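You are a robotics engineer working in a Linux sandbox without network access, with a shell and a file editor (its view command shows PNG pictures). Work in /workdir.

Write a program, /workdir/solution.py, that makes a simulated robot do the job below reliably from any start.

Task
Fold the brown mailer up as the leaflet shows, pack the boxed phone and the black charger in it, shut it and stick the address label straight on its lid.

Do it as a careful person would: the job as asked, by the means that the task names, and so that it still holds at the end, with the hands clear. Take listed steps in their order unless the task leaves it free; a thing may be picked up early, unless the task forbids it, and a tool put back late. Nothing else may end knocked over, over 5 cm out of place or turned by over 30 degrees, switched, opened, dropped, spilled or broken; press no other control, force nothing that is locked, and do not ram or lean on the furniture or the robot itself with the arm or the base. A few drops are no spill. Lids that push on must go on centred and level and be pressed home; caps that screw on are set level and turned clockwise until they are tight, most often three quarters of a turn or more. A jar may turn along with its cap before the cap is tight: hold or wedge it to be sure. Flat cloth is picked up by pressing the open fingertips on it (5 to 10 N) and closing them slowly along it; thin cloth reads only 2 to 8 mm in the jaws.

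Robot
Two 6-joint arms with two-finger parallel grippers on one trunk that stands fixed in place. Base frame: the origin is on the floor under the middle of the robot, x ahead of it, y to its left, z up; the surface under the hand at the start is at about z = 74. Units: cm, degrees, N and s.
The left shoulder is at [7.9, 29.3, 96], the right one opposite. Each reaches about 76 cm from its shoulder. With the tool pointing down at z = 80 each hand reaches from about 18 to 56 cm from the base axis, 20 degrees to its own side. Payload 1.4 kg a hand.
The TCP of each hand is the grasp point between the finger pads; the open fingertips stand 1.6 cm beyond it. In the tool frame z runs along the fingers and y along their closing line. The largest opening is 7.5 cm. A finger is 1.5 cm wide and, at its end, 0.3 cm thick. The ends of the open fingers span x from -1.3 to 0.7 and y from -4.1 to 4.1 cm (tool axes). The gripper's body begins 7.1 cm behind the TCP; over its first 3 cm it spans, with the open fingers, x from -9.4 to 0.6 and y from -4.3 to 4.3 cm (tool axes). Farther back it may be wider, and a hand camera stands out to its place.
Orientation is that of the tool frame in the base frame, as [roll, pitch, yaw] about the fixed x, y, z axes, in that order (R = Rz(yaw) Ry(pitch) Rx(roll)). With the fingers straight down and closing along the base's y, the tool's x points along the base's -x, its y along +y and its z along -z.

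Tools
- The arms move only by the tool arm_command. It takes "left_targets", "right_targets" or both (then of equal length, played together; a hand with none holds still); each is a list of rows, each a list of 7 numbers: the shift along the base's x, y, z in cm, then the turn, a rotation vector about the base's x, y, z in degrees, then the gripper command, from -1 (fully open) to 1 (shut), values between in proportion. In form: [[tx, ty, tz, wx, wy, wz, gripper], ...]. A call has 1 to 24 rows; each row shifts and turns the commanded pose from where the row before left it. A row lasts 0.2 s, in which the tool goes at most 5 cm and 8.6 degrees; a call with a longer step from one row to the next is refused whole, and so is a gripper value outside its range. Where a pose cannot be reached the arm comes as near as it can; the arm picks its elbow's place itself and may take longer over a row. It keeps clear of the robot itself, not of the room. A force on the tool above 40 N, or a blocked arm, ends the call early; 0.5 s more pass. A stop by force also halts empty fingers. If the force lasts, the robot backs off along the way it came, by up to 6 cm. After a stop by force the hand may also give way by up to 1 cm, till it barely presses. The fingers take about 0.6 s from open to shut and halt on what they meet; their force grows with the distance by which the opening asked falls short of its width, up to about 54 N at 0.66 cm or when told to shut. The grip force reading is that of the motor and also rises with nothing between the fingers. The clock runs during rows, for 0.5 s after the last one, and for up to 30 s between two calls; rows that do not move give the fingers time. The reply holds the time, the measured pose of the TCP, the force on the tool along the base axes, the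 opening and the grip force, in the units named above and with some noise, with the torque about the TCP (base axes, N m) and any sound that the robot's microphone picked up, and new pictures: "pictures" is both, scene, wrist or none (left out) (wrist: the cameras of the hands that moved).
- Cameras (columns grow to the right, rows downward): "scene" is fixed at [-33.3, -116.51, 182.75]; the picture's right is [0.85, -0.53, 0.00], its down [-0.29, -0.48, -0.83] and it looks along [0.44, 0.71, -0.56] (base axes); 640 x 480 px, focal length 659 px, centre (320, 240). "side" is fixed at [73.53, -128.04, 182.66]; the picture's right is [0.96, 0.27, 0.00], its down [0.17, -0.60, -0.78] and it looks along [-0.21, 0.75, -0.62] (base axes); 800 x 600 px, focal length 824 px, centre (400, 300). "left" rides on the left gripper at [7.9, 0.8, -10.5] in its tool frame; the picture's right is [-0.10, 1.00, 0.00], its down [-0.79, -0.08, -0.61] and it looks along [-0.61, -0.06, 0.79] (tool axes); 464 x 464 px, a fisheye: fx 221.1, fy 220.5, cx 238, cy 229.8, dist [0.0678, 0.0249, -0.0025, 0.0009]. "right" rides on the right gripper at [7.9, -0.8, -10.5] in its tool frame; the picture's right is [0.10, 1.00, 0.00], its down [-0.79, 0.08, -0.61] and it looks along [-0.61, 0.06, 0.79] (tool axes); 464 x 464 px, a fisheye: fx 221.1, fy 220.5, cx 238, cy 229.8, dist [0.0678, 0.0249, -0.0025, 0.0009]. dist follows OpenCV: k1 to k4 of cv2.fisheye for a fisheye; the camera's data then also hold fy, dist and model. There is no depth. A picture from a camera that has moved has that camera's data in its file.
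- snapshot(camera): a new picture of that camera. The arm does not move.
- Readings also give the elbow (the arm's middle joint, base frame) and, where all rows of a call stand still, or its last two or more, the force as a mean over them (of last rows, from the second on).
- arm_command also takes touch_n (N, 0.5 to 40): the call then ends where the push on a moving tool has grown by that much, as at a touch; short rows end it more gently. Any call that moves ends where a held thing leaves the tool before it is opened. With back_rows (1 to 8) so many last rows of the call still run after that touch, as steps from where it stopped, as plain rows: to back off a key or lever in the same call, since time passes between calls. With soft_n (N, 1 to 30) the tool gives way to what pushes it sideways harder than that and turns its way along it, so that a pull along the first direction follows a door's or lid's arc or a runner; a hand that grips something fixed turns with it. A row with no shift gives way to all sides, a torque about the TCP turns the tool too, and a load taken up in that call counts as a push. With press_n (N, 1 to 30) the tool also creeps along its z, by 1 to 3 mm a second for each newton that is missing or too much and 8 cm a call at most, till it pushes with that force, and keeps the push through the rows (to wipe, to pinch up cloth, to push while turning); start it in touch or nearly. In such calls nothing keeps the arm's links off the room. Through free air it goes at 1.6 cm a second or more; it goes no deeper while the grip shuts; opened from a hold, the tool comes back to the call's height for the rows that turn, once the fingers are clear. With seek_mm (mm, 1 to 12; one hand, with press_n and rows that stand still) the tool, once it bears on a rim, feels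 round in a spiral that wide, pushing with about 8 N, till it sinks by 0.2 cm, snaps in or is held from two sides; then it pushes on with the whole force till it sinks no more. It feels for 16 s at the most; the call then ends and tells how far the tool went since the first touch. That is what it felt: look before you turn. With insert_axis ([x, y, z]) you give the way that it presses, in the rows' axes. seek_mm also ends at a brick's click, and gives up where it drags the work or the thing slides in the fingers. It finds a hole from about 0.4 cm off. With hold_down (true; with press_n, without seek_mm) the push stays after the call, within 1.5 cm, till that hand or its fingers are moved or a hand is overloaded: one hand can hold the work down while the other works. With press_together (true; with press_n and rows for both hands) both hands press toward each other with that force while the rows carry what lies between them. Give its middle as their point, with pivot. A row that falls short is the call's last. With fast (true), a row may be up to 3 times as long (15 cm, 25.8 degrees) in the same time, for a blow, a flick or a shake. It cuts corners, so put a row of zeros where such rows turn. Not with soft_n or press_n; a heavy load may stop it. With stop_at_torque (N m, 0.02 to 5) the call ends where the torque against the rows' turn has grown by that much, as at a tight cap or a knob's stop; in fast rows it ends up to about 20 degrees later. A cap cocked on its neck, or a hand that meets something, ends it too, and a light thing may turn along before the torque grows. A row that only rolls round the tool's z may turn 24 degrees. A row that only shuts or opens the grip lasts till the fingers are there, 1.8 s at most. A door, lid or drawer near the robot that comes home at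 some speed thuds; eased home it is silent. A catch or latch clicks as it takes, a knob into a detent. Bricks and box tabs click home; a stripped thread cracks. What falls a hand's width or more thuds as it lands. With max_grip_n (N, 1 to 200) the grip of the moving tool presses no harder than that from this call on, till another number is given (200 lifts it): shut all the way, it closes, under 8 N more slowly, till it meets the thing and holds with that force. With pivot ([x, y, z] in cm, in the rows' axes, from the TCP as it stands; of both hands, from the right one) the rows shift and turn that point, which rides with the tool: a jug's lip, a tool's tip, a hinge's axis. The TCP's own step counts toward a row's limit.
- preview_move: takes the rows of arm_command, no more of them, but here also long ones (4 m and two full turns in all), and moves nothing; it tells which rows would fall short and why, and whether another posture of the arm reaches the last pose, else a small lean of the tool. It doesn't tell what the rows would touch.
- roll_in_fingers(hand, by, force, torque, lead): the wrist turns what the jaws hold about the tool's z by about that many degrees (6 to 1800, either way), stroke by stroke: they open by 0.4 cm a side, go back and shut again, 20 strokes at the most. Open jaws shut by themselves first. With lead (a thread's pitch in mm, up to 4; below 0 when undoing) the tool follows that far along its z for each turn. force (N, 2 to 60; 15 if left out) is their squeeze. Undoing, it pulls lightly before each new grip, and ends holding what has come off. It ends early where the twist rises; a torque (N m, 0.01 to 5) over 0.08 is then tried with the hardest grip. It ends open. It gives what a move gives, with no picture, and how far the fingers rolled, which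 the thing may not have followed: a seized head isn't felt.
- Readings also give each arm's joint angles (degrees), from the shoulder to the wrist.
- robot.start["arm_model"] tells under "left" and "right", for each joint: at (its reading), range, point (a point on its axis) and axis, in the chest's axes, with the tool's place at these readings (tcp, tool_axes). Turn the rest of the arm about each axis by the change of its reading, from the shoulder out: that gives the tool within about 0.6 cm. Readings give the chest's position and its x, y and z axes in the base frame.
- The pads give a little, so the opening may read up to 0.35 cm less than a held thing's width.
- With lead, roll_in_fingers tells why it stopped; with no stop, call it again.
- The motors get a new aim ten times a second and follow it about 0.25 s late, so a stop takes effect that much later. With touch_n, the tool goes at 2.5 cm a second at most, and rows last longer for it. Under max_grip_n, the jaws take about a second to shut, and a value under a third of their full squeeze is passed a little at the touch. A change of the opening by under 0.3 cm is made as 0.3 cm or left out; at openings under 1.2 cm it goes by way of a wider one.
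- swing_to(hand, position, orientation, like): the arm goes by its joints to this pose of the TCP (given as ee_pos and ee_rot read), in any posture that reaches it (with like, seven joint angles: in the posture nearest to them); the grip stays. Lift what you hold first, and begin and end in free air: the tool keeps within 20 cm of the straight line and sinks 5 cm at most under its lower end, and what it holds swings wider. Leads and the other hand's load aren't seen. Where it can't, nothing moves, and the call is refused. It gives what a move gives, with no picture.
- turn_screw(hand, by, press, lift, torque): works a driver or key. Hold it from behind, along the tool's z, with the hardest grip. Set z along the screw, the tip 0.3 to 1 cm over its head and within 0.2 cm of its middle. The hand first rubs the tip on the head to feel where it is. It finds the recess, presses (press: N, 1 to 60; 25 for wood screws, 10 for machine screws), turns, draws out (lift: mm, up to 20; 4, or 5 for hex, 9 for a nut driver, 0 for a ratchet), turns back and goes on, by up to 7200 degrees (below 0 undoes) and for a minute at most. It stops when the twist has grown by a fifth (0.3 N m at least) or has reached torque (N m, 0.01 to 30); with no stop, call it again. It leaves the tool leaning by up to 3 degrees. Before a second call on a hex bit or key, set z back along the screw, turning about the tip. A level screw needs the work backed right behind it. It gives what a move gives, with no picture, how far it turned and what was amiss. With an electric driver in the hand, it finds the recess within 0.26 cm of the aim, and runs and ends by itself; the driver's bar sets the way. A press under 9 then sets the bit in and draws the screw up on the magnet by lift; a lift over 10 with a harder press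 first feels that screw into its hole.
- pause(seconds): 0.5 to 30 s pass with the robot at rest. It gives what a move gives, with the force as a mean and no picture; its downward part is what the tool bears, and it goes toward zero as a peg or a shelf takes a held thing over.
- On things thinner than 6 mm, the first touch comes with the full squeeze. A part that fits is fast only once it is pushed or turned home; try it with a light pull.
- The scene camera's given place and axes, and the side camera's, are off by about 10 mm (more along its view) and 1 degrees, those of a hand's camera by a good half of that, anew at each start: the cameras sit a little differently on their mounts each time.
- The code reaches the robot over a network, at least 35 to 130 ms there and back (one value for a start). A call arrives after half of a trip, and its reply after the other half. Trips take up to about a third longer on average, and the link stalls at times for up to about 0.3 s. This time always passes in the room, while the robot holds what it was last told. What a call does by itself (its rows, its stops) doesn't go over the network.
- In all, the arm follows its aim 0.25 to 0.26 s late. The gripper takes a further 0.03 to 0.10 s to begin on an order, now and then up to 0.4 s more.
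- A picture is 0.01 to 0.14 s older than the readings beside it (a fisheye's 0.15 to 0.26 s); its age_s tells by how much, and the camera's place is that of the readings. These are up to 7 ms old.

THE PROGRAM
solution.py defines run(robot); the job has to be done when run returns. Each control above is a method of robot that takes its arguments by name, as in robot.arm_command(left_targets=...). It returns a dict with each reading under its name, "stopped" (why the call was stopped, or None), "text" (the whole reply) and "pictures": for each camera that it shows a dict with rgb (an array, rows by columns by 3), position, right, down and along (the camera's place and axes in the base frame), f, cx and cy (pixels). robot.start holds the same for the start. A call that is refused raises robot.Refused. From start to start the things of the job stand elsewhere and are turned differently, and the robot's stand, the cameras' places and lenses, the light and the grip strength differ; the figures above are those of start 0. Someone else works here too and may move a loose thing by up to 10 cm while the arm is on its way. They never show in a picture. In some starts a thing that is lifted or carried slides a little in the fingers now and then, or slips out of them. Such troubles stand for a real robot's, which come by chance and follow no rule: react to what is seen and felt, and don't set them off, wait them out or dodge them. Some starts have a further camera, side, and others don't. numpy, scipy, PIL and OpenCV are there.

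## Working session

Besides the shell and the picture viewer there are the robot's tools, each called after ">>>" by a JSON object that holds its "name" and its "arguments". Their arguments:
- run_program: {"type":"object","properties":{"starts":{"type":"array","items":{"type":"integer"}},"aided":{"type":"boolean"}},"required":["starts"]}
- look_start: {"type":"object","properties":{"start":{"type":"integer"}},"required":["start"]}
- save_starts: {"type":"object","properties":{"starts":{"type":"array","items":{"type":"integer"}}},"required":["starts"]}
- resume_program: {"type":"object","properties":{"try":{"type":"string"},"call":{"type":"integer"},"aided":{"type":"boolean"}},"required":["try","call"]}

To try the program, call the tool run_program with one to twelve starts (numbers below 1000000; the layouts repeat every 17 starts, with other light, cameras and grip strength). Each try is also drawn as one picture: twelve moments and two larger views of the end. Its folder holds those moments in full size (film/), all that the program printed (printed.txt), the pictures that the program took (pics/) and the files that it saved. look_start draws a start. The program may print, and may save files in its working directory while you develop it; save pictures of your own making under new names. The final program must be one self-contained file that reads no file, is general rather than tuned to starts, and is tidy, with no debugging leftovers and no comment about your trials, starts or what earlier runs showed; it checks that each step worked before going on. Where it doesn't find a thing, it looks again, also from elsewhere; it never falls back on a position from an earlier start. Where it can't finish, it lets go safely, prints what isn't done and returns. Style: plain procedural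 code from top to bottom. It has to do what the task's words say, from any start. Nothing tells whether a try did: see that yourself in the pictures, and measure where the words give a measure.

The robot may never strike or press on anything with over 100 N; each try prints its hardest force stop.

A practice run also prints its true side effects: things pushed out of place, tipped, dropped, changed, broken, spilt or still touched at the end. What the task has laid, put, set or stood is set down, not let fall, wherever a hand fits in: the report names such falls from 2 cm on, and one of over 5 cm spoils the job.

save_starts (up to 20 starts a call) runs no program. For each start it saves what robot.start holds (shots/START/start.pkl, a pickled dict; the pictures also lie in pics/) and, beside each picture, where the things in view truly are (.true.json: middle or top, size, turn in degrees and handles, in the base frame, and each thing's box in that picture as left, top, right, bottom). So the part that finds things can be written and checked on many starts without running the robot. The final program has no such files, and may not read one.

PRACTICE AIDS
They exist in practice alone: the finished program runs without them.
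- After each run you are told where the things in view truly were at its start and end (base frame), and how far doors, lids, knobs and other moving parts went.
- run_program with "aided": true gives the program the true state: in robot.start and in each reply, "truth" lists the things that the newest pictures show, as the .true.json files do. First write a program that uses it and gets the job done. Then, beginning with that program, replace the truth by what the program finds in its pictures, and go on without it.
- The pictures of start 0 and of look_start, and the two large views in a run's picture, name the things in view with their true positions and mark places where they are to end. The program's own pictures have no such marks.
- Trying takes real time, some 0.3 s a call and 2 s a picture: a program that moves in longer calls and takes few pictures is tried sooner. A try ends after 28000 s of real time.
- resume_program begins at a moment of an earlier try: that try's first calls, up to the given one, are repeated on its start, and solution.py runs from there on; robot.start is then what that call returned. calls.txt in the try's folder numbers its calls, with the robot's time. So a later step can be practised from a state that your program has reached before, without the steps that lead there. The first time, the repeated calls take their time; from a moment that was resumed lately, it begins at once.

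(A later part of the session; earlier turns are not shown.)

```bash
cd /workdir; cp solution.py tmp/stub_141.py; cat solution.py; for d in runs/141_start*; do echo "== $d"; grep -E "VARIANT|grasp|lift|FINAL" $d/log.txt | head -30; done
```

```text
import sys,os; sys.path.insert(0,'/workdir')
import harness
from harness import *
def slot():
    for k in range(99):
        try: os.mkdir(f'/workdir/tmp/slots/{k}'); return k
        except FileExistsError: pass
def peel():
    k=slot(); variant=k%2; D.step='take the label'; log('VARIANT',variant)
    label = spot('label', 'left')
    choose_label_grasp()
    travel({'left': [label_pose(label, 4.5, -1, 10), label_pose(label, 4.5, -3, 3)]})
    seen = find('label', photograph('left'))
    if seen.score>SURE['label']: label=seen
    log('grasp',S.label_grasp); sh=-0.4
    travel({'left': [label_pose(label, 4.5, -3, -0.4)]})
    go('left', label_pose(label, 4.5, sh, -0.4), speed=1, rest=1)
    D.film=True; D.skip=('zzz',)
    grip('left', 0, max_grip_n=200)
    for twist in (-4, -8, -12, -16):
        go('left', label_pose(label, 0, 0.1+sh, 0.8, twist), speed=0.7, rest=1)
    def steep(ahead,lift,twist,more):
        c=label_pose(label,0,ahead,lift,twist); tip=c[0]+c[1][:,2]*TIP
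        return turned(c,tip,label.axes[:,1]*more)
    for lift in (1.5,2.2,3,4,5,6,8):
        if variant==0: pose=label_pose(label,0,0.3+sh,lift,np.interp(lift,(.8,3,8),(-16,-8,0)))
        else: pose=steep(sh+np.interp(lift,(.8,3,8),(.1,.8,2.5)),lift,np.interp(lift,(3,8),(-16,0)),np.interp(lift,(.8,4),(0,70-S.label_grasp[2])))
        go('left',pose,speed=1.5); log('   lift',lift,'slope',round(finger_slope()))
    S.label_grasp = *S.label_grasp[:2], 38
    travel({'left':[label_pose(lying(42,8,-40),lift=HEIGHT+9)]})
    log('FINAL variant',variant,'slope',round(finger_slope()),'tip',fingertip('left')[2].round(1),tstate())
def run(robot):
    harness.run(robot,until=0,extra=peel,keep=False)
== runs/141_start136
VARIANT 1
grasp ((0, -1, 0), 15, 52)
   lift 1.5 slope 56
   lift 2.2 slope 60
   lift 3 slope 66
   lift 4 slope 70
   lift 5 slope 70
   lift 6 slope 69
   lift 8 slope 66
FINAL variant 1 slope 37 tip 16.1 M(36.8,4.6,23,t0) lid=None L[41.3, 8.7, 87.3] rel[5.7 2. ] yaw-59 t50 z[83.5, 91.2] fd[38.7, 44.4, 77.7]
== runs/141_start137
VARIANT 0
grasp ((0, 1, 0), 15, 38)
   lift 1.5 slope 39
   lift 2.2 slope 39
   lift 3 slope 39
   lift 4 slope 39
   lift 5 slope 38
   lift 6 slope 37
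   lift 8 slope 37
FINAL variant 0 slope 36 tip 16.0 M(42.8,-1.6,-23,t0) lid=None L[44.2, 7.3, 89.1] rel[-2.2  8.7] yaw-16 t5 z[87.9, 90.2] fd[60.7, 32.7, 77.7]
== runs/141_start152
VARIANT 1
grasp ((0, -1, 0), 0, 52)
   lift 1.5 slope 53
   lift 2.2 slope 56
   lift 3 slope 60
   lift 4 slope 66
   lift 5 slope 68
   lift 6 slope 69
   lift 8 slope 70
FINAL variant 1 slope 38 tip 16.7 M(44.3,3.3,-32,t0) lid=None L[41.0, 9.5, 87.8] rel[-6.1  3.5] yaw0 t43 z[84.4, 91.1] fd[39.8, 35.5, 77.7]
== runs/141_start153
VARIANT 1
grasp ((0, -1, 0), 15, 52)
   lift 1.5 slope 56
   lift 2.2 slope 60
   lift 3 slope 66
   lift 4 slope 71
   lift 5 slope 70
   lift 6 slope 69
   lift 8 slope 66
FINAL variant 1 slope 37 tip 16.2 M(36.8,4.6,23,t0) lid=None L[41.2, 8.2, 87.3] rel[5.5 1.6] yaw-60 t50 z[83.4, 91.2] fd[38.7, 44.4, 77.7]
== runs/141_start165
VARIANT 0
grasp ((0, -1, 0), 15, 38)
   lift 1.5 slope 40
   lift 2.2 slope 39
   lift 3 slope 38
   lift 4 slope 38
   lift 5 slope 38
   lift 6 slope 37
   lift 8 slope 37
FINAL variant 0 slope 37 tip 16.3 M(25.9,6.7,-15,t0) lid=None L[42.1, 8.2, 87.1] rel[15.3  5.6] yaw-19 t49 z[83.4, 90.8] fd[43.7, 46.6, 77.7]
== runs/141_start166
VARIANT 1
grasp ((0, 1, 0), 15, 38)
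   lift 1.5 slope 46
   lift 2.2 slope 53
   lift 3 slope 61
   lift 4 slope 70
   lift 5 slope 70
   lift 6 slope 69
   lift 8 slope 65
FINAL variant 1 slope 37 tip 16.0 M(29.6,-7.1,5,t0) lid=None L[44.2, 7.8, 88.6] rel[15.8 13.6] yaw-44 t11 z[86.9, 90.4] fd[53.8, 30.7, 77.7]
== runs/141_start169
VARIANT 1
grasp ((0, -1, 0), 0, 52)
   lift 1.5 slope 52
   lift 2.2 slope 56
   lift 3 slope 60
   lift 4 slope 66
   lift 5 slope 68
   lift 6 slope 69
   lift 8 slope 70
FINAL variant 1 slope 38 tip 16.7 M(44.3,3.3,-32,t0) lid=None L[42.0, 8.9, 89.4] rel[-4.9  3.5] yaw0 t13 z[87.5, 91.4] fd[39.8, 35.5, 77.7]
== runs/141_start171
VARIANT 0
grasp ((0, 1, 0), 15, 38)
   lift 1.5 slope 39
   lift 2.2 slope 40
   lift 3 slope 40
   lift 4 slope 39
   lift 5 slope 38
   lift 6 slope 38
   lift 8 slope 37
FINAL variant 0 slope 36 tip 16.2 M(42.8,-1.6,-23,t0) lid=None L[43.1, 7.9, 86.8] rel[-3.4  8.9] yaw-12 t50 z[83.0, 90.5] fd[60.7, 32.7, 77.7]
== runs/141_start182
VARIANT 0
grasp ((0, -1, 0), 15, 38)
   lift 1.5 slope 40
   lift 2.2 slope 40
   lift 3 slope 39
   lift 4 slope 38
   lift 5 slope 37
   lift 6 slope 37
   lift 8 slope 36
FINAL variant 0 slope 37 tip 16.1 M(25.9,6.7,-15,t0) lid=None L[42.5, 8.3, 86.9] rel[15.6  5.8] yaw-19 t49 z[83.2, 90.7] fd[43.8, 46.5, 77.7]
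== runs/141_start185
VARIANT 0
grasp ((0, 1, 0), 15, 38)
   lift 1.5 slope 39
   lift 2.2 slope 40
   lift 3 slope 39
   lift 4 slope 39
   lift 5 slope 38
   lift 6 slope 38
   lift 8 slope 37
FINAL variant 0 slope 36 tip 16.2 M(33.0,4.4,8,t0) lid=None L[42.6, 7.7, 88.6] rel[10.   1.9] yaw-48 t18 z[86.5, 90.6] fd[47.8, 27.7, 77.7]
== runs/141_start190
VARIANT 0
grasp ((0, 1, 0), 15, 38)
   lift 1.5 slope 40
   lift 2.2 slope 40
   lift 3 slope 40
   lift 4 slope 40
   lift 5 slope 38
   lift 6 slope 38
   lift 8 slope 37
FINAL variant 0 slope 37 tip 16.0 M(29.4,2.7,-12,t0) lid=None L[41.4, 7.9, 86.9] rel[10.7  7.6] yaw-24 t51 z[83.0, 90.7] fd[53.8, 34.2, 77.7]
== runs/141_start202
VARIANT 1
grasp ((0, 1, 0), 15, 38)
   lift 1.5 slope 46
   lift 2.2 slope 54
   lift 3 slope 61
   lift 4 slope 70
   lift 5 slope 69
   lift 6 slope 68
   lift 8 slope 65
FINAL variant 1 slope 36 tip 16.3 M(33.0,4.4,8,t0) lid=None L[42.6, 7.4, 88.9] rel[9.9 1.6] yaw-46 t14 z[87.0, 90.8] fd[47.8, 27.7, 77.7]
```

```bash
cd /workdir; cat src/p8b_label.py
```

```text
from p8_pack import *


# ---------------------------------------------------------------- the label
# The label's near end sticks out from the feeder. The left hand takes it there, with the fingers
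# lying along the label, and can lay it down only while they point to the right of straight ahead.

TAB = 3.07
HINGE = TAB - SIZE['label'][0] / 2
LAYING_HEADING, FLATTEST = -27, 28  # of the fingers, in degrees from straight ahead and from level
LABEL_TILTS = (38, 45, 52)


def label_pose(label, opening=0., ahead=0., lift=0., twist=0.):
    """The left fingertips on the label's near end, which they bend up."""
    camera, turn, tilt = S.label_grasp
    c, s = cos_sin(tilt)
    point = label.origin + label.axes @ (HINGE - 1.5 * c + ahead, -2, 1.5 * s + lift)
    R = label.axes @ rot_x(twist) @ rot_y(tilt) @ rot_z(turn) @ tool_axes(BACK, camera)
    return goal('left', point, R, opening, give=4)


def room_left(command):
    """How far the left hand keeps from its joints' limits, the stand and the wall at the bench's end."""
    q = inverse('left', *command[:2], np.zeros(3))[0] + S.error['left'][:6]
    low, high = S.arm['left'].limits
    wall = table_grid(0, 1.)[0, S.wood[20:60].sum(0) > 12, 1].max() - 1
    reach = max((command[0] + GRIPPER[:, :3] @ command[1].T)[:, 1] + GRIPPER[:, 3])
    return min(min(q - low) / 3, min(high - q) / 3, stand_gap(command), wall - reach)


def choose_label_grasp():
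    """(side of the camera, turn, tilt) of the grasp that leaves the arm the most room."""
    label, merits = S.things['label'], {}
    for S.label_grasp in product((IN, OUT), (0, 8, 15, 22, 30), LABEL_TILTS):
        try:
            room = min(room_left(label_pose(label, ahead=-3)), room_left(label_pose(label, lift=1, twist=-16)))
        except Trouble:
            continue
        merits[S.label_grasp] = min(room, 4) - 0.08 * abs(S.label_grasp[1] - 15) - 0.08 * S.label_grasp[2]
    if not merits:
        raise Trouble('the label lies out of reach')
    S.label_grasp = max(merits, key=merits.get)


def turn_box():
    """Both hands squeeze the box by its sides and slide it to where the label can be laid on it."""
    def squeeze(gap, push=0.):
        return {hand: [aim(hand, (0, WIDTH + 0.4 + gap, 3.3), lean(15 - 0.6 * side * heading(S.mailer.axes), 32),
                           force=vec(0, -push, 0))] for hand, side in SIDE.items()}

    spot('label', 'left')
    choose_label_grasp()
    start = vec(*S.mailer.origin[:2], heading(S.mailer.axes))
    end = vec(44, np.clip(start[1] + 3, -6, 3), LAYING_HEADING - S.label_grasp[1])
    travel({hand: [above(pose, 10), pose] for hand, (pose,) in squeeze(2.5).items()})
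    move(squeeze(0), speed=1)
    for pose in np.linspace(start, end, 9):
        S.mailer.origin, S.mailer.axes = vec(*pose[:2], TABLE), rot_z(pose[2])
        move(squeeze(0, 7), speed=1, turn=4)
    move(squeeze(2.5), speed=1)


def box_turned():
    return lid_shut() and abs(heading(S.mailer.axes) + S.label_grasp[1] - LAYING_HEADING) < 10


def take_label():
    """Pinches the label's free end and peels it off the feeder with a twist."""
    label = spot('label', 'left')
    for _ in range(4):
        choose_label_grasp()
        travel({'left': [label_pose(label, 4.5, -1, 10), label_pose(label, 4.5, -3, 3)]})
        seen = find('label', photograph('left'))
        if seen.score < SURE['label']:
            rise('left', height=20)
            seen = spot('label', 'left')
        change = np.linalg.norm(seen.origin - label.origin)
        label = S.things['label'] = seen
        if change < 1.5 and true_pose('left')[0][2] < TABLE + 15:
            break
    travel({'left': [label_pose(label, 4.5, -3, -0.4)]})
    go('left', label_pose(label, 4.5, 0, -0.4), speed=1, rest=1)
    grip('left', 0, max_grip_n=200)
    for twist in (-4, -8, -12, -16):
        go('left', label_pose(label, 0, 0.1, 0.8, twist), speed=0.7, rest=1)
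    go('left', label_pose(label, 0, 0.3, 3, -8), label_pose(label, 0, 0.3, 8), speed=1.5)


def over_lid(u, v, height, push=0.):
    return aim('right', (u, v, HEIGHT + height), lean(-4, 18), OUT, force=-UP * push)


def lid_face(view):
    """The middle of the lid's top, as this very picture shows it."""
    box, _ = fit_mailer([view], S.mailer, vec(0.6, 0.6, 0.4, 1.5, 1.5, 2), np.full(6, 1e-3), {'lid': 1.5, 'back': 1.5})
    if box.match < 0.4:
        raise Trouble('the lid was not found')
    R, t = (frames[NAMES.index('lid')] for frames in panel_frames(box.origin, box.axes, box.folds))
    return SimpleNamespace(origin=t + R @ (LID_U + LID_LENGTH / 2, 0, -CARD / 2), axes=R @ rot_y(180))


def see_label(guess, rise_of_tab, droops=(0,)):
    """The label near a guess, or None. Its near end rises at about the given angle, and its far end
    hangs lower than the guess by one of the droops, in degrees."""
    view, (length, width, _), fits = photograph('right'), SIZE['label'], []
    white = patches(view)[1]
    for droop, more, u, v in product(droops, (-10, 0, 10), (0, -1, 1), (0, -1.2, 1.2)):
        c, s = cos_sin(rise_of_tab + more - slope(guess.axes[:, 0]) - droop)
        corners = np.array([(x, y, z) for y in (-width / 2, width / 2)
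                            for x, z in ((HINGE - TAB * c, TAB * s), (HINGE, 0), (length / 2, 0))])
        start = SimpleNamespace(origin=guess.origin + guess.axes @ (u, v, -droop / 30), axes=guess.axes @ rot_y(droop))
        fits.append(fit_outline(view, white, corners, start, vec(1, 1, 0.7, 4, 6, 5)))
    return max((fit for fit in fits if fit.match > 0.42), key=lambda fit: fit.match, default=None)


def finger_slope():
    return slope(true_pose('left')[1][:, 2])


def off_lid(height):
    """The label's place, or one above it."""
    return SimpleNamespace(origin=S.lid.origin + S.lid.axes @ (0, -1, height), axes=S.lid.axes)


def label_taken():
    """Brings the label over the lid, where the right camera can tell how it hangs."""
    S.label_grasp = *S.label_grasp[:2], min(LABEL_TILTS)
    waiting = moved(S.mailer, S.mailer.axes[:2, 1] * 12)
    travel({'left': [label_pose(waiting, lift=HEIGHT + 9)]})
    travel({'right': [over_lid(1.8, 0, 13), over_lid(1.8, 0, 10.5)]})
    S.lid = lid_face(photograph('right'))
    travel({'left': [label_pose(waiting, lift=HEIGHT + 7.5), label_pose(off_lid(6.7))]})
    S.label = see_label(off_lid(6.3), finger_slope(), range(-15, 56, 14))
    return S.label is not None


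def lay_label():
    """The right camera guides the label onto the lid. The right fingertips then pin it there,
    for its glue holds on to the left hand's lower finger."""
    if S.label is None and not label_taken():
        raise Trouble('the label is not in the fingers')
    label, S.label = S.label, None
    for _ in range(10):
        height = (label.origin - S.lid.origin) @ S.lid.axes[:, 2]
        if height > 1.3:
            height = np.clip(height - 1.1, 0.7, 1.7 + SIZE['label'][0] / 2 * max(-label.axes[2, 0], 0))
        shift = (off_lid(height).origin - label.origin) @ S.lid.axes
        turn = rotvec(label.axes.T @ S.lid.axes)
        if (abs(shift) < (0.15, 0.6, 0.4)).all() and abs(turn[2]) < 1:
            break
        turn[1] = min(max(turn[1] + 4, FLATTEST - finger_slope()), 0)
        shift, turn = S.lid.axes @ (shift * (0.8, 0.8, 0.9)), S.lid.axes @ (turn * (0.6, 0.8, 0.8))
        go('left', shifted(turned(S.command['left'], label.origin, turn), shift), speed=1, rest=2)
        expected = SimpleNamespace(origin=label.origin + shift, axes=rot(turn) @ label.axes)
        label = see_label(expected, finger_slope(), (0, -10))
        if label is None:
            raise Trouble('the label was lost from sight')
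    go('left', above(S.command['left'], S.lid.origin[2] - label.origin[2]), speed=0.4, rest=1)
    go('right', over_lid(1.8, -1, 1.5), over_lid(1.8, -1, 0), over_lid(1.8, -1, 0, 9), speed=0.6, rest=3)
    grip('left', 1.5)
    go('left', shifted(S.command['left'], S.lid.axes[:, 0] * -3), speed=0.5, rest=1)
    go('left', shifted(S.command['left'], S.lid.axes[:, 0] * -1 + UP * 7), speed=1.5)
    go('right', over_lid(1.8, -1, 0), over_lid(1.8, -1, 3), speed=1.5)


def label_on_lid():
    travel({'left': [aim('left', *OUTLOOKS[-1], frame=ROOM)], 'right': [over_lid(0, 0, 9)]})
    S.lid = lid_face(photograph('right'))
    return see_label(off_lid(0), 11)


def press_label():
    for u, v in ((0, -1), (-3, -1), (-3, 2), (2.5, 2), (2.5, -4), (-3, -4)):
        go('right', over_lid(u, v, 2), over_lid(u, v, 0), over_lid(u, v, 0, 8), speed=1, rest=2)
        go('right', over_lid(u, v, 0), over_lid(u, v, 2), speed=1.5)


def label_straight():
    label = label_on_lid()
    return label and abs(heading(S.lid.axes.T @ label.axes)) < 6 and lid_shut()
```

```bash
cd /workdir; for s in 137 171 166 136; do echo "== $s"; sed -n '/VARIANT/,$p' runs/141_start$s/log.txt | cut -c1-220 | tail -32; done
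```

```text
== 137
VARIANT 0
#52 spot:86 L[-2.8 34.2 20.2] w0.00 g42 F[-3 0 -2]    
   LOOK find label 0.86 [56.  32.3] 40 | T [57.8, 30.5, 81.5] -52.0 0
#54  L[ 0.2 29.9 11.7] w4.53 g0 F[0 0 1]    
grasp ((0, 1, 0), 15, 38)
#56  L[-0.1 29.4 8. ] w4.53 g0 F[0 0 1]    
#57  L[ 1. 31.4 8.2] w4.53 g0 F[-3 1 0]    
#58  L[ 1.1 31.2 8.9] w0.00 g59 F[-2 -1 3] R[ 5.6 30.4 20. ] w0.00 g45 F[-2 0 0]    M(42.8,-1.6,-23,t0) lid=None L[57.8, 30.6, 82.3] rel[ 1.2 35.5] yaw61 t0 z[81.4, 83.2] fd[60.7, 32.7, 77.7]
#60  L[ 1.1 31.3 9.1] w0.00 g60 F[ 3 -3 -1] R[ 5.6 30.4 20. ] w0.00 g45 F[-2 0 -1]    M(42.8,-1.6,-23,t0) lid=None L[57.8, 30.6, 82.3] rel[ 1.2 35.5] yaw61 t0 z[81.4, 83.2] fd[60.7, 32.7, 77.7]
#62  L[ 1. 31.3 9.1] w0.00 g59 F[ 2 -2 1] R[ 5.6 30.4 20. ] w0.00 g46 F[-1 0 -1]    M(42.8,-1.6,-23,t0) lid=None L[57.8, 30.7, 82.5] rel[ 1.2 35.6] yaw62 t1 z[81.5, 83.5] fd[60.7, 32.7, 77.7]
#64  L[ 1.1 31.6 9.4] w0.00 g59 F[ 3 -3 1] R[ 5.6 30.4 20. ] w0.00 g45 F[-2 0 0]    M(42.8,-1.6,-23,t0) lid=None L[57.9, 30.8, 82.8] rel[ 1.2 35.7] yaw63 t6 z[81.5, 84.0] fd[60.7, 32.7, 77.7]
#66  L[ 0.9 31.6 9.5] w0.00 g58 F[ 2 -2 1] R[ 5.6 30.4 20. ] w0.00 g45 F[-1 1 -1]    M(42.8,-1.6,-23,t0) lid=None L[57.9, 30.9, 82.9] rel[ 1.2 35.8] yaw63 t9 z[81.5, 84.3] fd[60.7, 32.7, 77.7]
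#68  L[ 1.1 31.8 10.2] w0.00 g59 F[-3 1 0] R[ 5.6 30.4 20. ] w0.00 g46 F[-1 0 -1]    M(42.8,-1.6,-23,t0) lid=None L[58.1, 31.0, 83.2] rel[ 1.3 36. ] yaw63 t10 z[81.5, 85.0] fd[60.7, 32.7, 77.7]
   lift 1.5 slope 39
#70  L[ 1.2 31.8 10.9] w0.00 g59 F[-1 1 0] R[ 5.6 30.4 20. ] w0.00 g45 F[-2 0 0]    M(42.8,-1.6,-23,t0) lid=None L[58.2, 31.0, 83.8] rel[ 1.4 36. ] yaw63 t8 z[81.9, 85.6] fd[60.7, 32.7, 77.7]
   lift 2.2 slope 39
#72  L[ 1.3 31.8 11.6] w0.00 g59 F[-5 2 0] R[ 5.6 30.4 20. ] w0.00 g45 F[-2 2 -2]    M(42.8,-1.6,-23,t0) lid=None L[58.2, 31.3, 84.6] rel[ 1.3 36.3] yaw64 t5 z[83.0, 86.2] fd[60.7, 32.7, 77.7]
   lift 3 slope 39
#74  L[ 1.3 31.9 12.5] w0.00 g59 F[-2 1 0] R[ 5.6 30.4 20. ] w0.00 g45 F[-1 0 -1]    M(42.8,-1.6,-23,t0) lid=None L[58.1, 31.4, 85.5] rel[ 1.2 36.4] yaw64 t4 z[84.0, 87.1] fd[60.7, 32.7, 77.7]
   lift 4 slope 39
#76  L[ 1.1 31.9 13.5] w0.00 g59 F[-5 3 0] R[ 5.6 30.4 20. ] w0.00 g45 F[-2 0 0]    M(42.8,-1.6,-23,t0) lid=None L[57.9, 31.5, 86.6] rel[ 1.  36.4] yaw64 t2 z[85.3, 88.0] fd[60.7, 32.7, 77.7]
   lift 5 slope 38
#78  L[ 1.1 31.9 14.5] w0.00 g59 F[-3 3 0] R[ 5.6 30.4 20. ] w0.00 g45 F[-2 0 0]    M(42.8,-1.6,-23,t0) lid=None L[57.9, 31.4, 87.6] rel[ 1.  36.3] yaw64 t2 z[86.4, 88.9] fd[60.7, 32.7, 77.7]
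   lift 6 slope 37
#80  L[ 1.2 31.9 16.5] w0.00 g59 F[ 2 -2 1] R[ 5.6 30.4 20. ] w0.00 g45 F[-2 0 -1]    M(42.8,-1.6,-23,t0) lid=None L[57.8, 31.5, 89.8] rel[ 0.9 36.3] yaw64 t3 z[88.7, 90.8] fd[60.7, 32.7, 77.7]
   lift 8 slope 37
#82  L[-6.6 7.5 16. ] w0.00 g59 F[ 2 -1 -1] R[ 5.6 30.4 20. ] w0.00 g45 F[-1 1 -1]    M(42.8,-1.6,-23,t0) lid=None L[44.2, 7.3, 89.1] rel[-2.2  8.7] yaw-16 t5 z[87.9, 90.2] fd[60.7, 32.7, 77.7]
FINAL variant 0 slope 36 tip 16.0 M(42.8,-1.6,-23,t0) lid=None L[44.2, 7.3, 89.1] rel[-2.2  8.7] yaw-16 t5 z[87.9, 90.2] fd[60.7, 32.7, 77.7]
== 171
VARIANT 0
#52 spot:86 L[-2.9 34.1 20.1] w0.00 g43 F[-3 -1 -1]    
   LOOK find label 0.86 [56.2 32.2] 40 | T [57.8, 30.5, 81.5] -52.0 0
#54  L[ 0. 30. 11.7] w4.53 g0 F[ 0 -1 1]    
grasp ((0, 1, 0), 15, 38)
#56  L[-0.1 29.4 8.4] w4.53 g0 F[0 1 0]    
#57  L[ 1.2 31.5 8.2] w4.53 g0 F[-2 2 1]    
#58  L[ 1. 31.3 8.9] w0.00 g56 F[-4 -2 3] R[ 5.1 30.1 20.1] w0.00 g44 F[-2 0 -1]    M(42.8,-1.6,-23,t0) lid=None L[57.8, 30.6, 82.3] rel[ 1.2 35.5] yaw61 t0 z[81.4, 83.3] fd[60.7, 32.7, 77.7]
#60  L[ 1. 31.4 9.2] w0.00 g56 F[ 2 -3 0] R[ 5.1 30.1 20.1] w0.00 g44 F[-1 0 0]    M(42.8,-1.6,-23,t0) lid=None L[57.8, 30.7, 82.5] rel[ 1.2 35.6] yaw61 t0 z[81.4, 83.6] fd[60.7, 32.7, 77.7]
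#62  L[ 1. 31.5 9.2] w0.00 g56 F[ 2 -4 1] R[ 5.1 30.1 20.1] w0.00 g43 F[-2 0 -1]    M(42.8,-1.6,-23,t0) lid=None L[57.8, 30.7, 82.6] rel[ 1.2 35.6] yaw61 t0 z[81.4, 83.8] fd[60.7, 32.7, 77.7]
#64  L[ 0.8 31.6 9.2] w0.00 g57 F[ 1 -4 2] R[ 5.1 30.1 20.1] w0.00 g44 F[-1 0 -1]    M(42.8,-1.6,-23,t0) lid=None L[57.8, 30.8, 82.7] rel[ 1.1 35.7] yaw61 t0 z[81.4, 83.9] fd[60.7, 32.7, 77.7]
#66  L[ 0.8 31.6 9.3] w0.00 g57 F[ 0 -3 1] R[ 5.1 30.1 20.1] w0.00 g43 F[-1 0 0]    M(42.8,-1.6,-23,t0) lid=None L[57.8, 30.9, 82.8] rel[ 1.1 35.8] yaw61 t0 z[81.4, 84.2] fd[60.7, 32.7, 77.7]
#68  L[ 0.7 31.7 9.8] w0.00 g57 F[0 0 0] R[ 5.1 30.1 20.1] w0.00 g44 F[-2 0 -1]    M(42.8,-1.6,-23,t0) lid=None L[57.8, 30.9, 83.0] rel[ 1.1 35.8] yaw61 t9 z[81.4, 84.7] fd[60.7, 32.7, 77.7]
   lift 1.5 slope 39
#70  L[ 0.8 31.6 10.1] w0.00 g56 F[-7 3 0] R[ 5.1 30.1 20.1] w0.00 g44 F[-2 0 -1]    M(42.8,-1.6,-23,t0) lid=None L[57.8, 30.9, 83.1] rel[ 1.1 35.8] yaw61 t14 z[81.4, 84.9] fd[60.7, 32.7, 77.7]
   lift 2.2 slope 40
#72  L[ 0.6 31.7 10.9] w0.00 g56 F[-6 2 0] R[ 5.1 30.1 20.1] w0.00 g44 F[-1 0 0]    M(42.8,-1.6,-23,t0) lid=None L[57.7, 31.0, 83.5] rel[ 1.  35.8] yaw61 t28 z[81.4, 85.5] fd[60.7, 32.7, 77.7]
   lift 3 slope 40
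#74  L[ 1.3 31.9 12.3] w0.00 g56 F[-3 1 0] R[ 5.1 30.1 20.1] w0.00 g44 F[-1 -1 0]    M(42.8,-1.6,-23,t0) lid=None L[58.2, 30.8, 84.2] rel[ 1.5 35.8] yaw61 t29 z[81.5, 87.0] fd[60.7, 32.7, 77.7]
   lift 4 slope 39
#76  L[ 1.5 32. 13.5] w0.00 g56 F[ 1 -1 0] R[ 5.1 30.1 20.1] w0.00 g44 F[-2 0 0]    M(42.8,-1.6,-23,t0) lid=None L[58.1, 30.8, 84.8] rel[ 1.4 35.8] yaw63 t39 z[81.5, 88.0] fd[60.7, 32.7, 77.7]
   lift 5 slope 38
#78  L[ 1.4 32.1 14.5] w0.00 g56 F[-5 2 1] R[ 5.1 30.1 20.1] w0.00 g44 F[-2 1 -1]    M(42.8,-1.6,-23,t0) lid=None L[57.8, 30.6, 85.3] rel[ 1.2 35.5] yaw65 t49 z[81.5, 89.1] fd[60.7, 32.7, 77.7]
   lift 6 slope 38
#80  L[ 1.3 32.1 16.4] w0.00 g56 F[-5 4 -1] R[ 5.1 30.1 20.1] w0.00 g44 F[-1 1 0]    M(42.8,-1.6,-23,t0) lid=None L[57.6, 30.6, 87.3] rel[ 1.  35.4] yaw67 t50 z[83.5, 91.1] fd[60.7, 32.7, 77.7]
   lift 8 slope 37
#82  L[-6.7 7.6 16.2] w0.00 g56 F[ 1 -2 0] R[ 5.1 30.1 20.1] w0.00 g44 F[-2 0 0]    M(42.8,-1.6,-23,t0) lid=None L[43.1, 7.9, 86.8] rel[-3.4  8.9] yaw-12 t50 z[83.0, 90.5] fd[60.7, 32.7, 77.7]
FINAL variant 0 slope 36 tip 16.2 M(42.8,-1.6,-23,t0) lid=None L[43.1, 7.9, 86.8] rel[-3.4  8.9] yaw-12 t50 z[83.0, 90.5] fd[60.7, 32.7, 77.7]
== 166
VARIANT 1
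#52 spot:86 L[19.3 35.6 20.1] w0.00 g41 F[-3 1 -1]    
   LOOK find label 0.91 [49.2 29.5] 14 | T [50.2, 29.7, 81.5] -76.0 0
#54  L[18.5 32.1 11.8] w4.51 g0 F[-1 1 2]    
grasp ((0, 1, 0), 15, 38)
#56  L[18.3 32.  8.2] w4.51 g0 F[1 0 2]    
#57  L[20.6 32.4 8.1] w4.51 g0 F[-2 1 2]    
#58  L[20.6 32.5 8.9] w0.02 g51 F[-6 -1 5] R[ 4.9 23.8 20. ] w0.00 g44 F[-2 0 0]    M(29.6,-7.1,5,t0) lid=None L[50.2, 29.8, 82.4] rel[23.7 35. ] yaw9 t0 z[81.4, 83.4] fd[53.8, 30.7, 77.7]
#60  L[20.7 32.5 9.2] w0.02 g51 F[-2 -1 2] R[ 4.9 23.8 20. ] w0.00 g44 F[-1 0 0]    M(29.6,-7.1,5,t0) lid=None L[50.2, 29.8, 82.5] rel[23.7 35. ] yaw9 t0 z[81.4, 83.5] fd[53.8, 30.7, 77.7]
#62  L[20.7 32.6 9.2] w0.02 g52 F[-2 -3 4] R[ 4.9 23.8 20. ] w0.00 g44 F[-1 0 -1]    M(29.6,-7.1,5,t0) lid=None L[50.2, 29.9, 82.5] rel[23.7 35.1] yaw9 t0 z[81.4, 83.6] fd[53.8, 30.7, 77.7]
#64  L[21. 32.6 9.4] w0.02 g51 F[-1 -2 1] R[ 4.9 23.8 20. ] w0.00 g44 F[-2 0 0]    M(29.6,-7.1,5,t0) lid=None L[50.5, 30.0, 82.9] rel[24.1 35.1] yaw11 t6 z[81.5, 84.2] fd[53.8, 30.7, 77.7]
#66  L[21. 32.7 9.6] w0.02 g51 F[-1 -2 2] R[ 4.9 23.8 20. ] w0.00 g44 F[-1 1 -1]    M(29.6,-7.1,5,t0) lid=None L[50.5, 30.1, 83.0] rel[24.1 35.2] yaw11 t10 z[81.5, 84.6] fd[53.8, 30.7, 77.7]
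#68  L[21.3 32.7 9.9] w0.02 g51 F[-1 1 1] R[ 4.9 23.8 20. ] w0.00 g44 F[-2 0 0]    M(29.6,-7.1,5,t0) lid=None L[50.5, 30.2, 83.2] rel[24.1 35.3] yaw13 t11 z[81.5, 84.9] fd[53.8, 30.7, 77.7]
   lift 1.5 slope 46
#70  L[21.2 32.5 10.5] w0.02 g51 F[-2 0 -1] R[ 4.9 23.8 20. ] w0.00 g44 F[-2 1 -2]    M(29.6,-7.1,5,t0) lid=None L[50.2, 29.9, 83.6] rel[23.7 35.1] yaw14 t13 z[81.5, 85.6] fd[53.8, 30.7, 77.7]
   lift 2.2 slope 53
#72  L[21.5 32.4 11.6] w0.02 g51 F[-2 0 0] R[ 4.9 23.8 20. ] w0.00 g44 F[-1 0 0]    M(29.6,-7.1,5,t0) lid=None L[50.0, 29.7, 84.1] rel[23.5 34.9] yaw16 t21 z[81.5, 86.8] fd[53.8, 30.7, 77.7]
   lift 3 slope 61
#74  L[21.6 32.5 12.7] w0.02 g51 F[-5 1 0] R[ 4.9 23.8 20. ] w0.00 g44 F[-2 0 -1]    M(29.6,-7.1,5,t0) lid=None L[49.7, 29.6, 84.6] rel[23.2 34.8] yaw17 t30 z[81.5, 87.7] fd[53.8, 30.7, 77.7]
   lift 4 slope 70
#76  L[22. 32.7 13.6] w0.02 g51 F[-4 1 -1] R[ 5. 23.8 20. ] w0.00 g44 F[-2 0 -1]    M(29.6,-7.1,5,t0) lid=None L[49.8, 30.0, 85.0] rel[23.4 35.2] yaw16 t36 z[81.5, 88.5] fd[53.8, 30.7, 77.7]
   lift 5 slope 70
#78  L[22.3 32.8 14.8] w0.02 g51 F[-3 2 0] R[ 5. 23.8 20. ] w0.00 g44 F[-1 1 0]    M(29.6,-7.1,5,t0) lid=None L[50.0, 30.1, 85.7] rel[23.6 35.3] yaw14 t41 z[81.8, 89.5] fd[53.8, 30.7, 77.7]
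   lift 6 slope 69
#80  L[23. 32.9 16.6] w0.02 g51 F[-3 2 -1] R[ 5. 23.8 20. ] w0.00 g44 F[-1 0 -1]    M(29.6,-7.1,5,t0) lid=None L[50.7, 30.5, 87.6] rel[24.3 35.6] yaw11 t42 z[84.0, 91.2] fd[53.8, 30.7, 77.7]
   lift 8 slope 65
#82  L[11.7 14.6 16. ] w0.02 g51 F[ 0 -1 0] R[ 5. 23.8 20. ] w0.00 g44 F[-2 0 0]    M(29.6,-7.1,5,t0) lid=None L[44.2, 7.8, 88.6] rel[15.8 13.6] yaw-44 t11 z[86.9, 90.4] fd[53.8, 30.7, 77.7]
FINAL variant 1 slope 37 tip 16.0 M(29.6,-7.1,5,t0) lid=None L[44.2, 7.8, 88.6] rel[15.8 13.6] yaw-44 t11 z[86.9, 90.4] fd[53.8, 30.7, 77.7]
== 136
VARIANT 1
#52 spot:86 L[ 8.5 34.7 19.9] w0.00 g37 F[1 1 0]    
   LOOK find label 0.92 [35.1 44.9] -8 | T [35.1, 44.9, 81.5] -98.0 0
#54  L[ 8.1 39.1 11.8] w4.46 g0 F[ 0 -1 2]    
grasp ((0, -1, 0), 15, 52)
#56  L[ 7.6 38.9 8.2] w4.46 g0 F[ 0 -1 1]    
#57  L[ 9.3 37.3 8. ] w4.46 g0 F[-2 -1 0]    
#58  L[ 9.8 37.1 8.8] w0.00 g54 F[-6 -1 7] R[-14.3 32.5 20. ] w0.00 g42 F[-2 0 -1]    M(36.8,4.6,23,t0) lid=None L[35.3, 44.9, 82.7] rel[14.4 37.7] yaw-31 t0 z[81.4, 83.9] fd[38.7, 44.4, 77.7]
#60  L[ 9.8 37.2 9.4] w0.00 g54 F[ 1 -1 -1] R[-14.3 32.5 20. ] w0.00 g42 F[-2 0 0]    M(36.8,4.6,23,t0) lid=None L[35.3, 44.9, 83.0] rel[14.4 37.7] yaw-31 t7 z[81.4, 84.5] fd[38.7, 44.4, 77.7]
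#62  L[ 9.9 37.3 9.5] w0.00 g54 F[ 0 -2 0] R[-14.3 32.5 20. ] w0.00 g41 F[-1 0 -1]    M(36.8,4.6,23,t0) lid=None L[35.3, 44.9, 83.1] rel[14.4 37.7] yaw-31 t8 z[81.4, 84.8] fd[38.7, 44.4, 77.7]
#64  L[ 9.9 37.4 9.5] w0.00 g54 F[-1 -2 0] R[-14.3 32.5 20. ] w0.00 g42 F[-2 0 -1]    M(36.8,4.6,23,t0) lid=None L[35.3, 44.9, 83.2] rel[14.4 37.7] yaw-31 t8 z[81.4, 84.9] fd[38.7, 44.4, 77.7]
#66  L[10. 37.5 9.4] w0.00 g54 F[ 0 -1 0] R[-14.3 32.5 20. ] w0.00 g42 F[-1 -1 -1]    M(36.8,4.6,23,t0) lid=None L[35.3, 45.0, 83.2] rel[14.4 37.8] yaw-31 t5 z[81.4, 84.9] fd[38.7, 44.4, 77.7]
#68  L[10.1 37.3 9.9] w0.00 g54 F[ 0 0 -2] R[-14.3 32.5 20. ] w0.00 g42 F[-1 0 -2]    M(36.8,4.6,23,t0) lid=None L[35.3, 45.0, 83.4] rel[14.4 37.8] yaw-31 t12 z[81.4, 85.5] fd[38.7, 44.4, 77.7]
   lift 1.5 slope 56
#70  L[10.3 37.4 10.6] w0.00 g54 F[ 1 2 -2] R[-14.3 32.5 20. ] w0.00 g41 F[-2 0 0]    M(36.8,4.6,23,t0) lid=None L[35.3, 45.1, 83.8] rel[14.4 37.9] yaw-31 t23 z[81.4, 86.1] fd[38.7, 44.4, 77.7]
   lift 2.2 slope 60
#72  L[10.1 37. 11.4] w0.00 g54 F[-1 0 -2] R[-14.3 32.5 20. ] w0.00 g42 F[-1 0 0]    M(36.8,4.6,23,t0) lid=None L[35.1, 44.5, 84.3] rel[14.  37.4] yaw-31 t21 z[81.5, 87.1] fd[38.7, 44.4, 77.7]
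   lift 3 slope 66
#74  L[10.6 36.8 12.3] w0.00 g54 F[ 2 2 -1] R[-14.3 32.5 20. ] w0.00 g42 F[-2 0 0]    M(36.8,4.6,23,t0) lid=None L[35.3, 44.6, 84.7] rel[14.2 37.4] yaw-31 t30 z[81.5, 87.9] fd[38.7, 44.4, 77.7]
   lift 4 slope 70
#76  L[10.9 36.6 13.3] w0.00 g54 F[-2 -1 -1] R[-14.3 32.5 20. ] w0.00 g42 F[-1 0 0]    M(36.8,4.6,23,t0) lid=None L[35.6, 44.5, 85.2] rel[14.5 37.2] yaw-31 t39 z[81.5, 88.8] fd[38.7, 44.4, 77.7]
   lift 5 slope 70
#78  L[11.1 36.4 14.3] w0.00 g54 F[0 0 0] R[-14.3 32.5 20. ] w0.00 g42 F[ 0 -1 0]    M(36.8,4.6,23,t0) lid=None L[35.7, 44.5, 85.6] rel[14.6 37.2] yaw-31 t51 z[81.5, 89.7] fd[38.7, 44.4, 77.7]
   lift 6 slope 69
#80  L[11.7 36.1 16.2] w0.00 g54 F[0 1 0] R[-14.3 32.5 20. ] w0.00 g42 F[-2 0 0]    M(36.8,4.6,23,t0) lid=None L[35.2, 44.9, 86.8] rel[14.3 37.7] yaw-28 t72 z[82.3, 91.4] fd[38.7, 44.4, 77.7]
   lift 8 slope 66
#82  L[ 2.6 3. 16.1] w0.00 g54 F[-2 0 1] R[-14.3 32.5 20. ] w0.00 g41 F[-1 -1 -1]    M(36.8,4.6,23,t0) lid=None L[41.3, 8.7, 87.3] rel[5.7 2. ] yaw-59 t50 z[83.5, 91.2] fd[38.7, 44.4, 77.7]
FINAL variant 1 slope 37 tip 16.1 M(36.8,4.6,23,t0) lid=None L[41.3, 8.7, 87.3] rel[5.7 2. ] yaw-59 t50 z[83.5, 91.2] fd[38.7, 44.4, 77.7]
```

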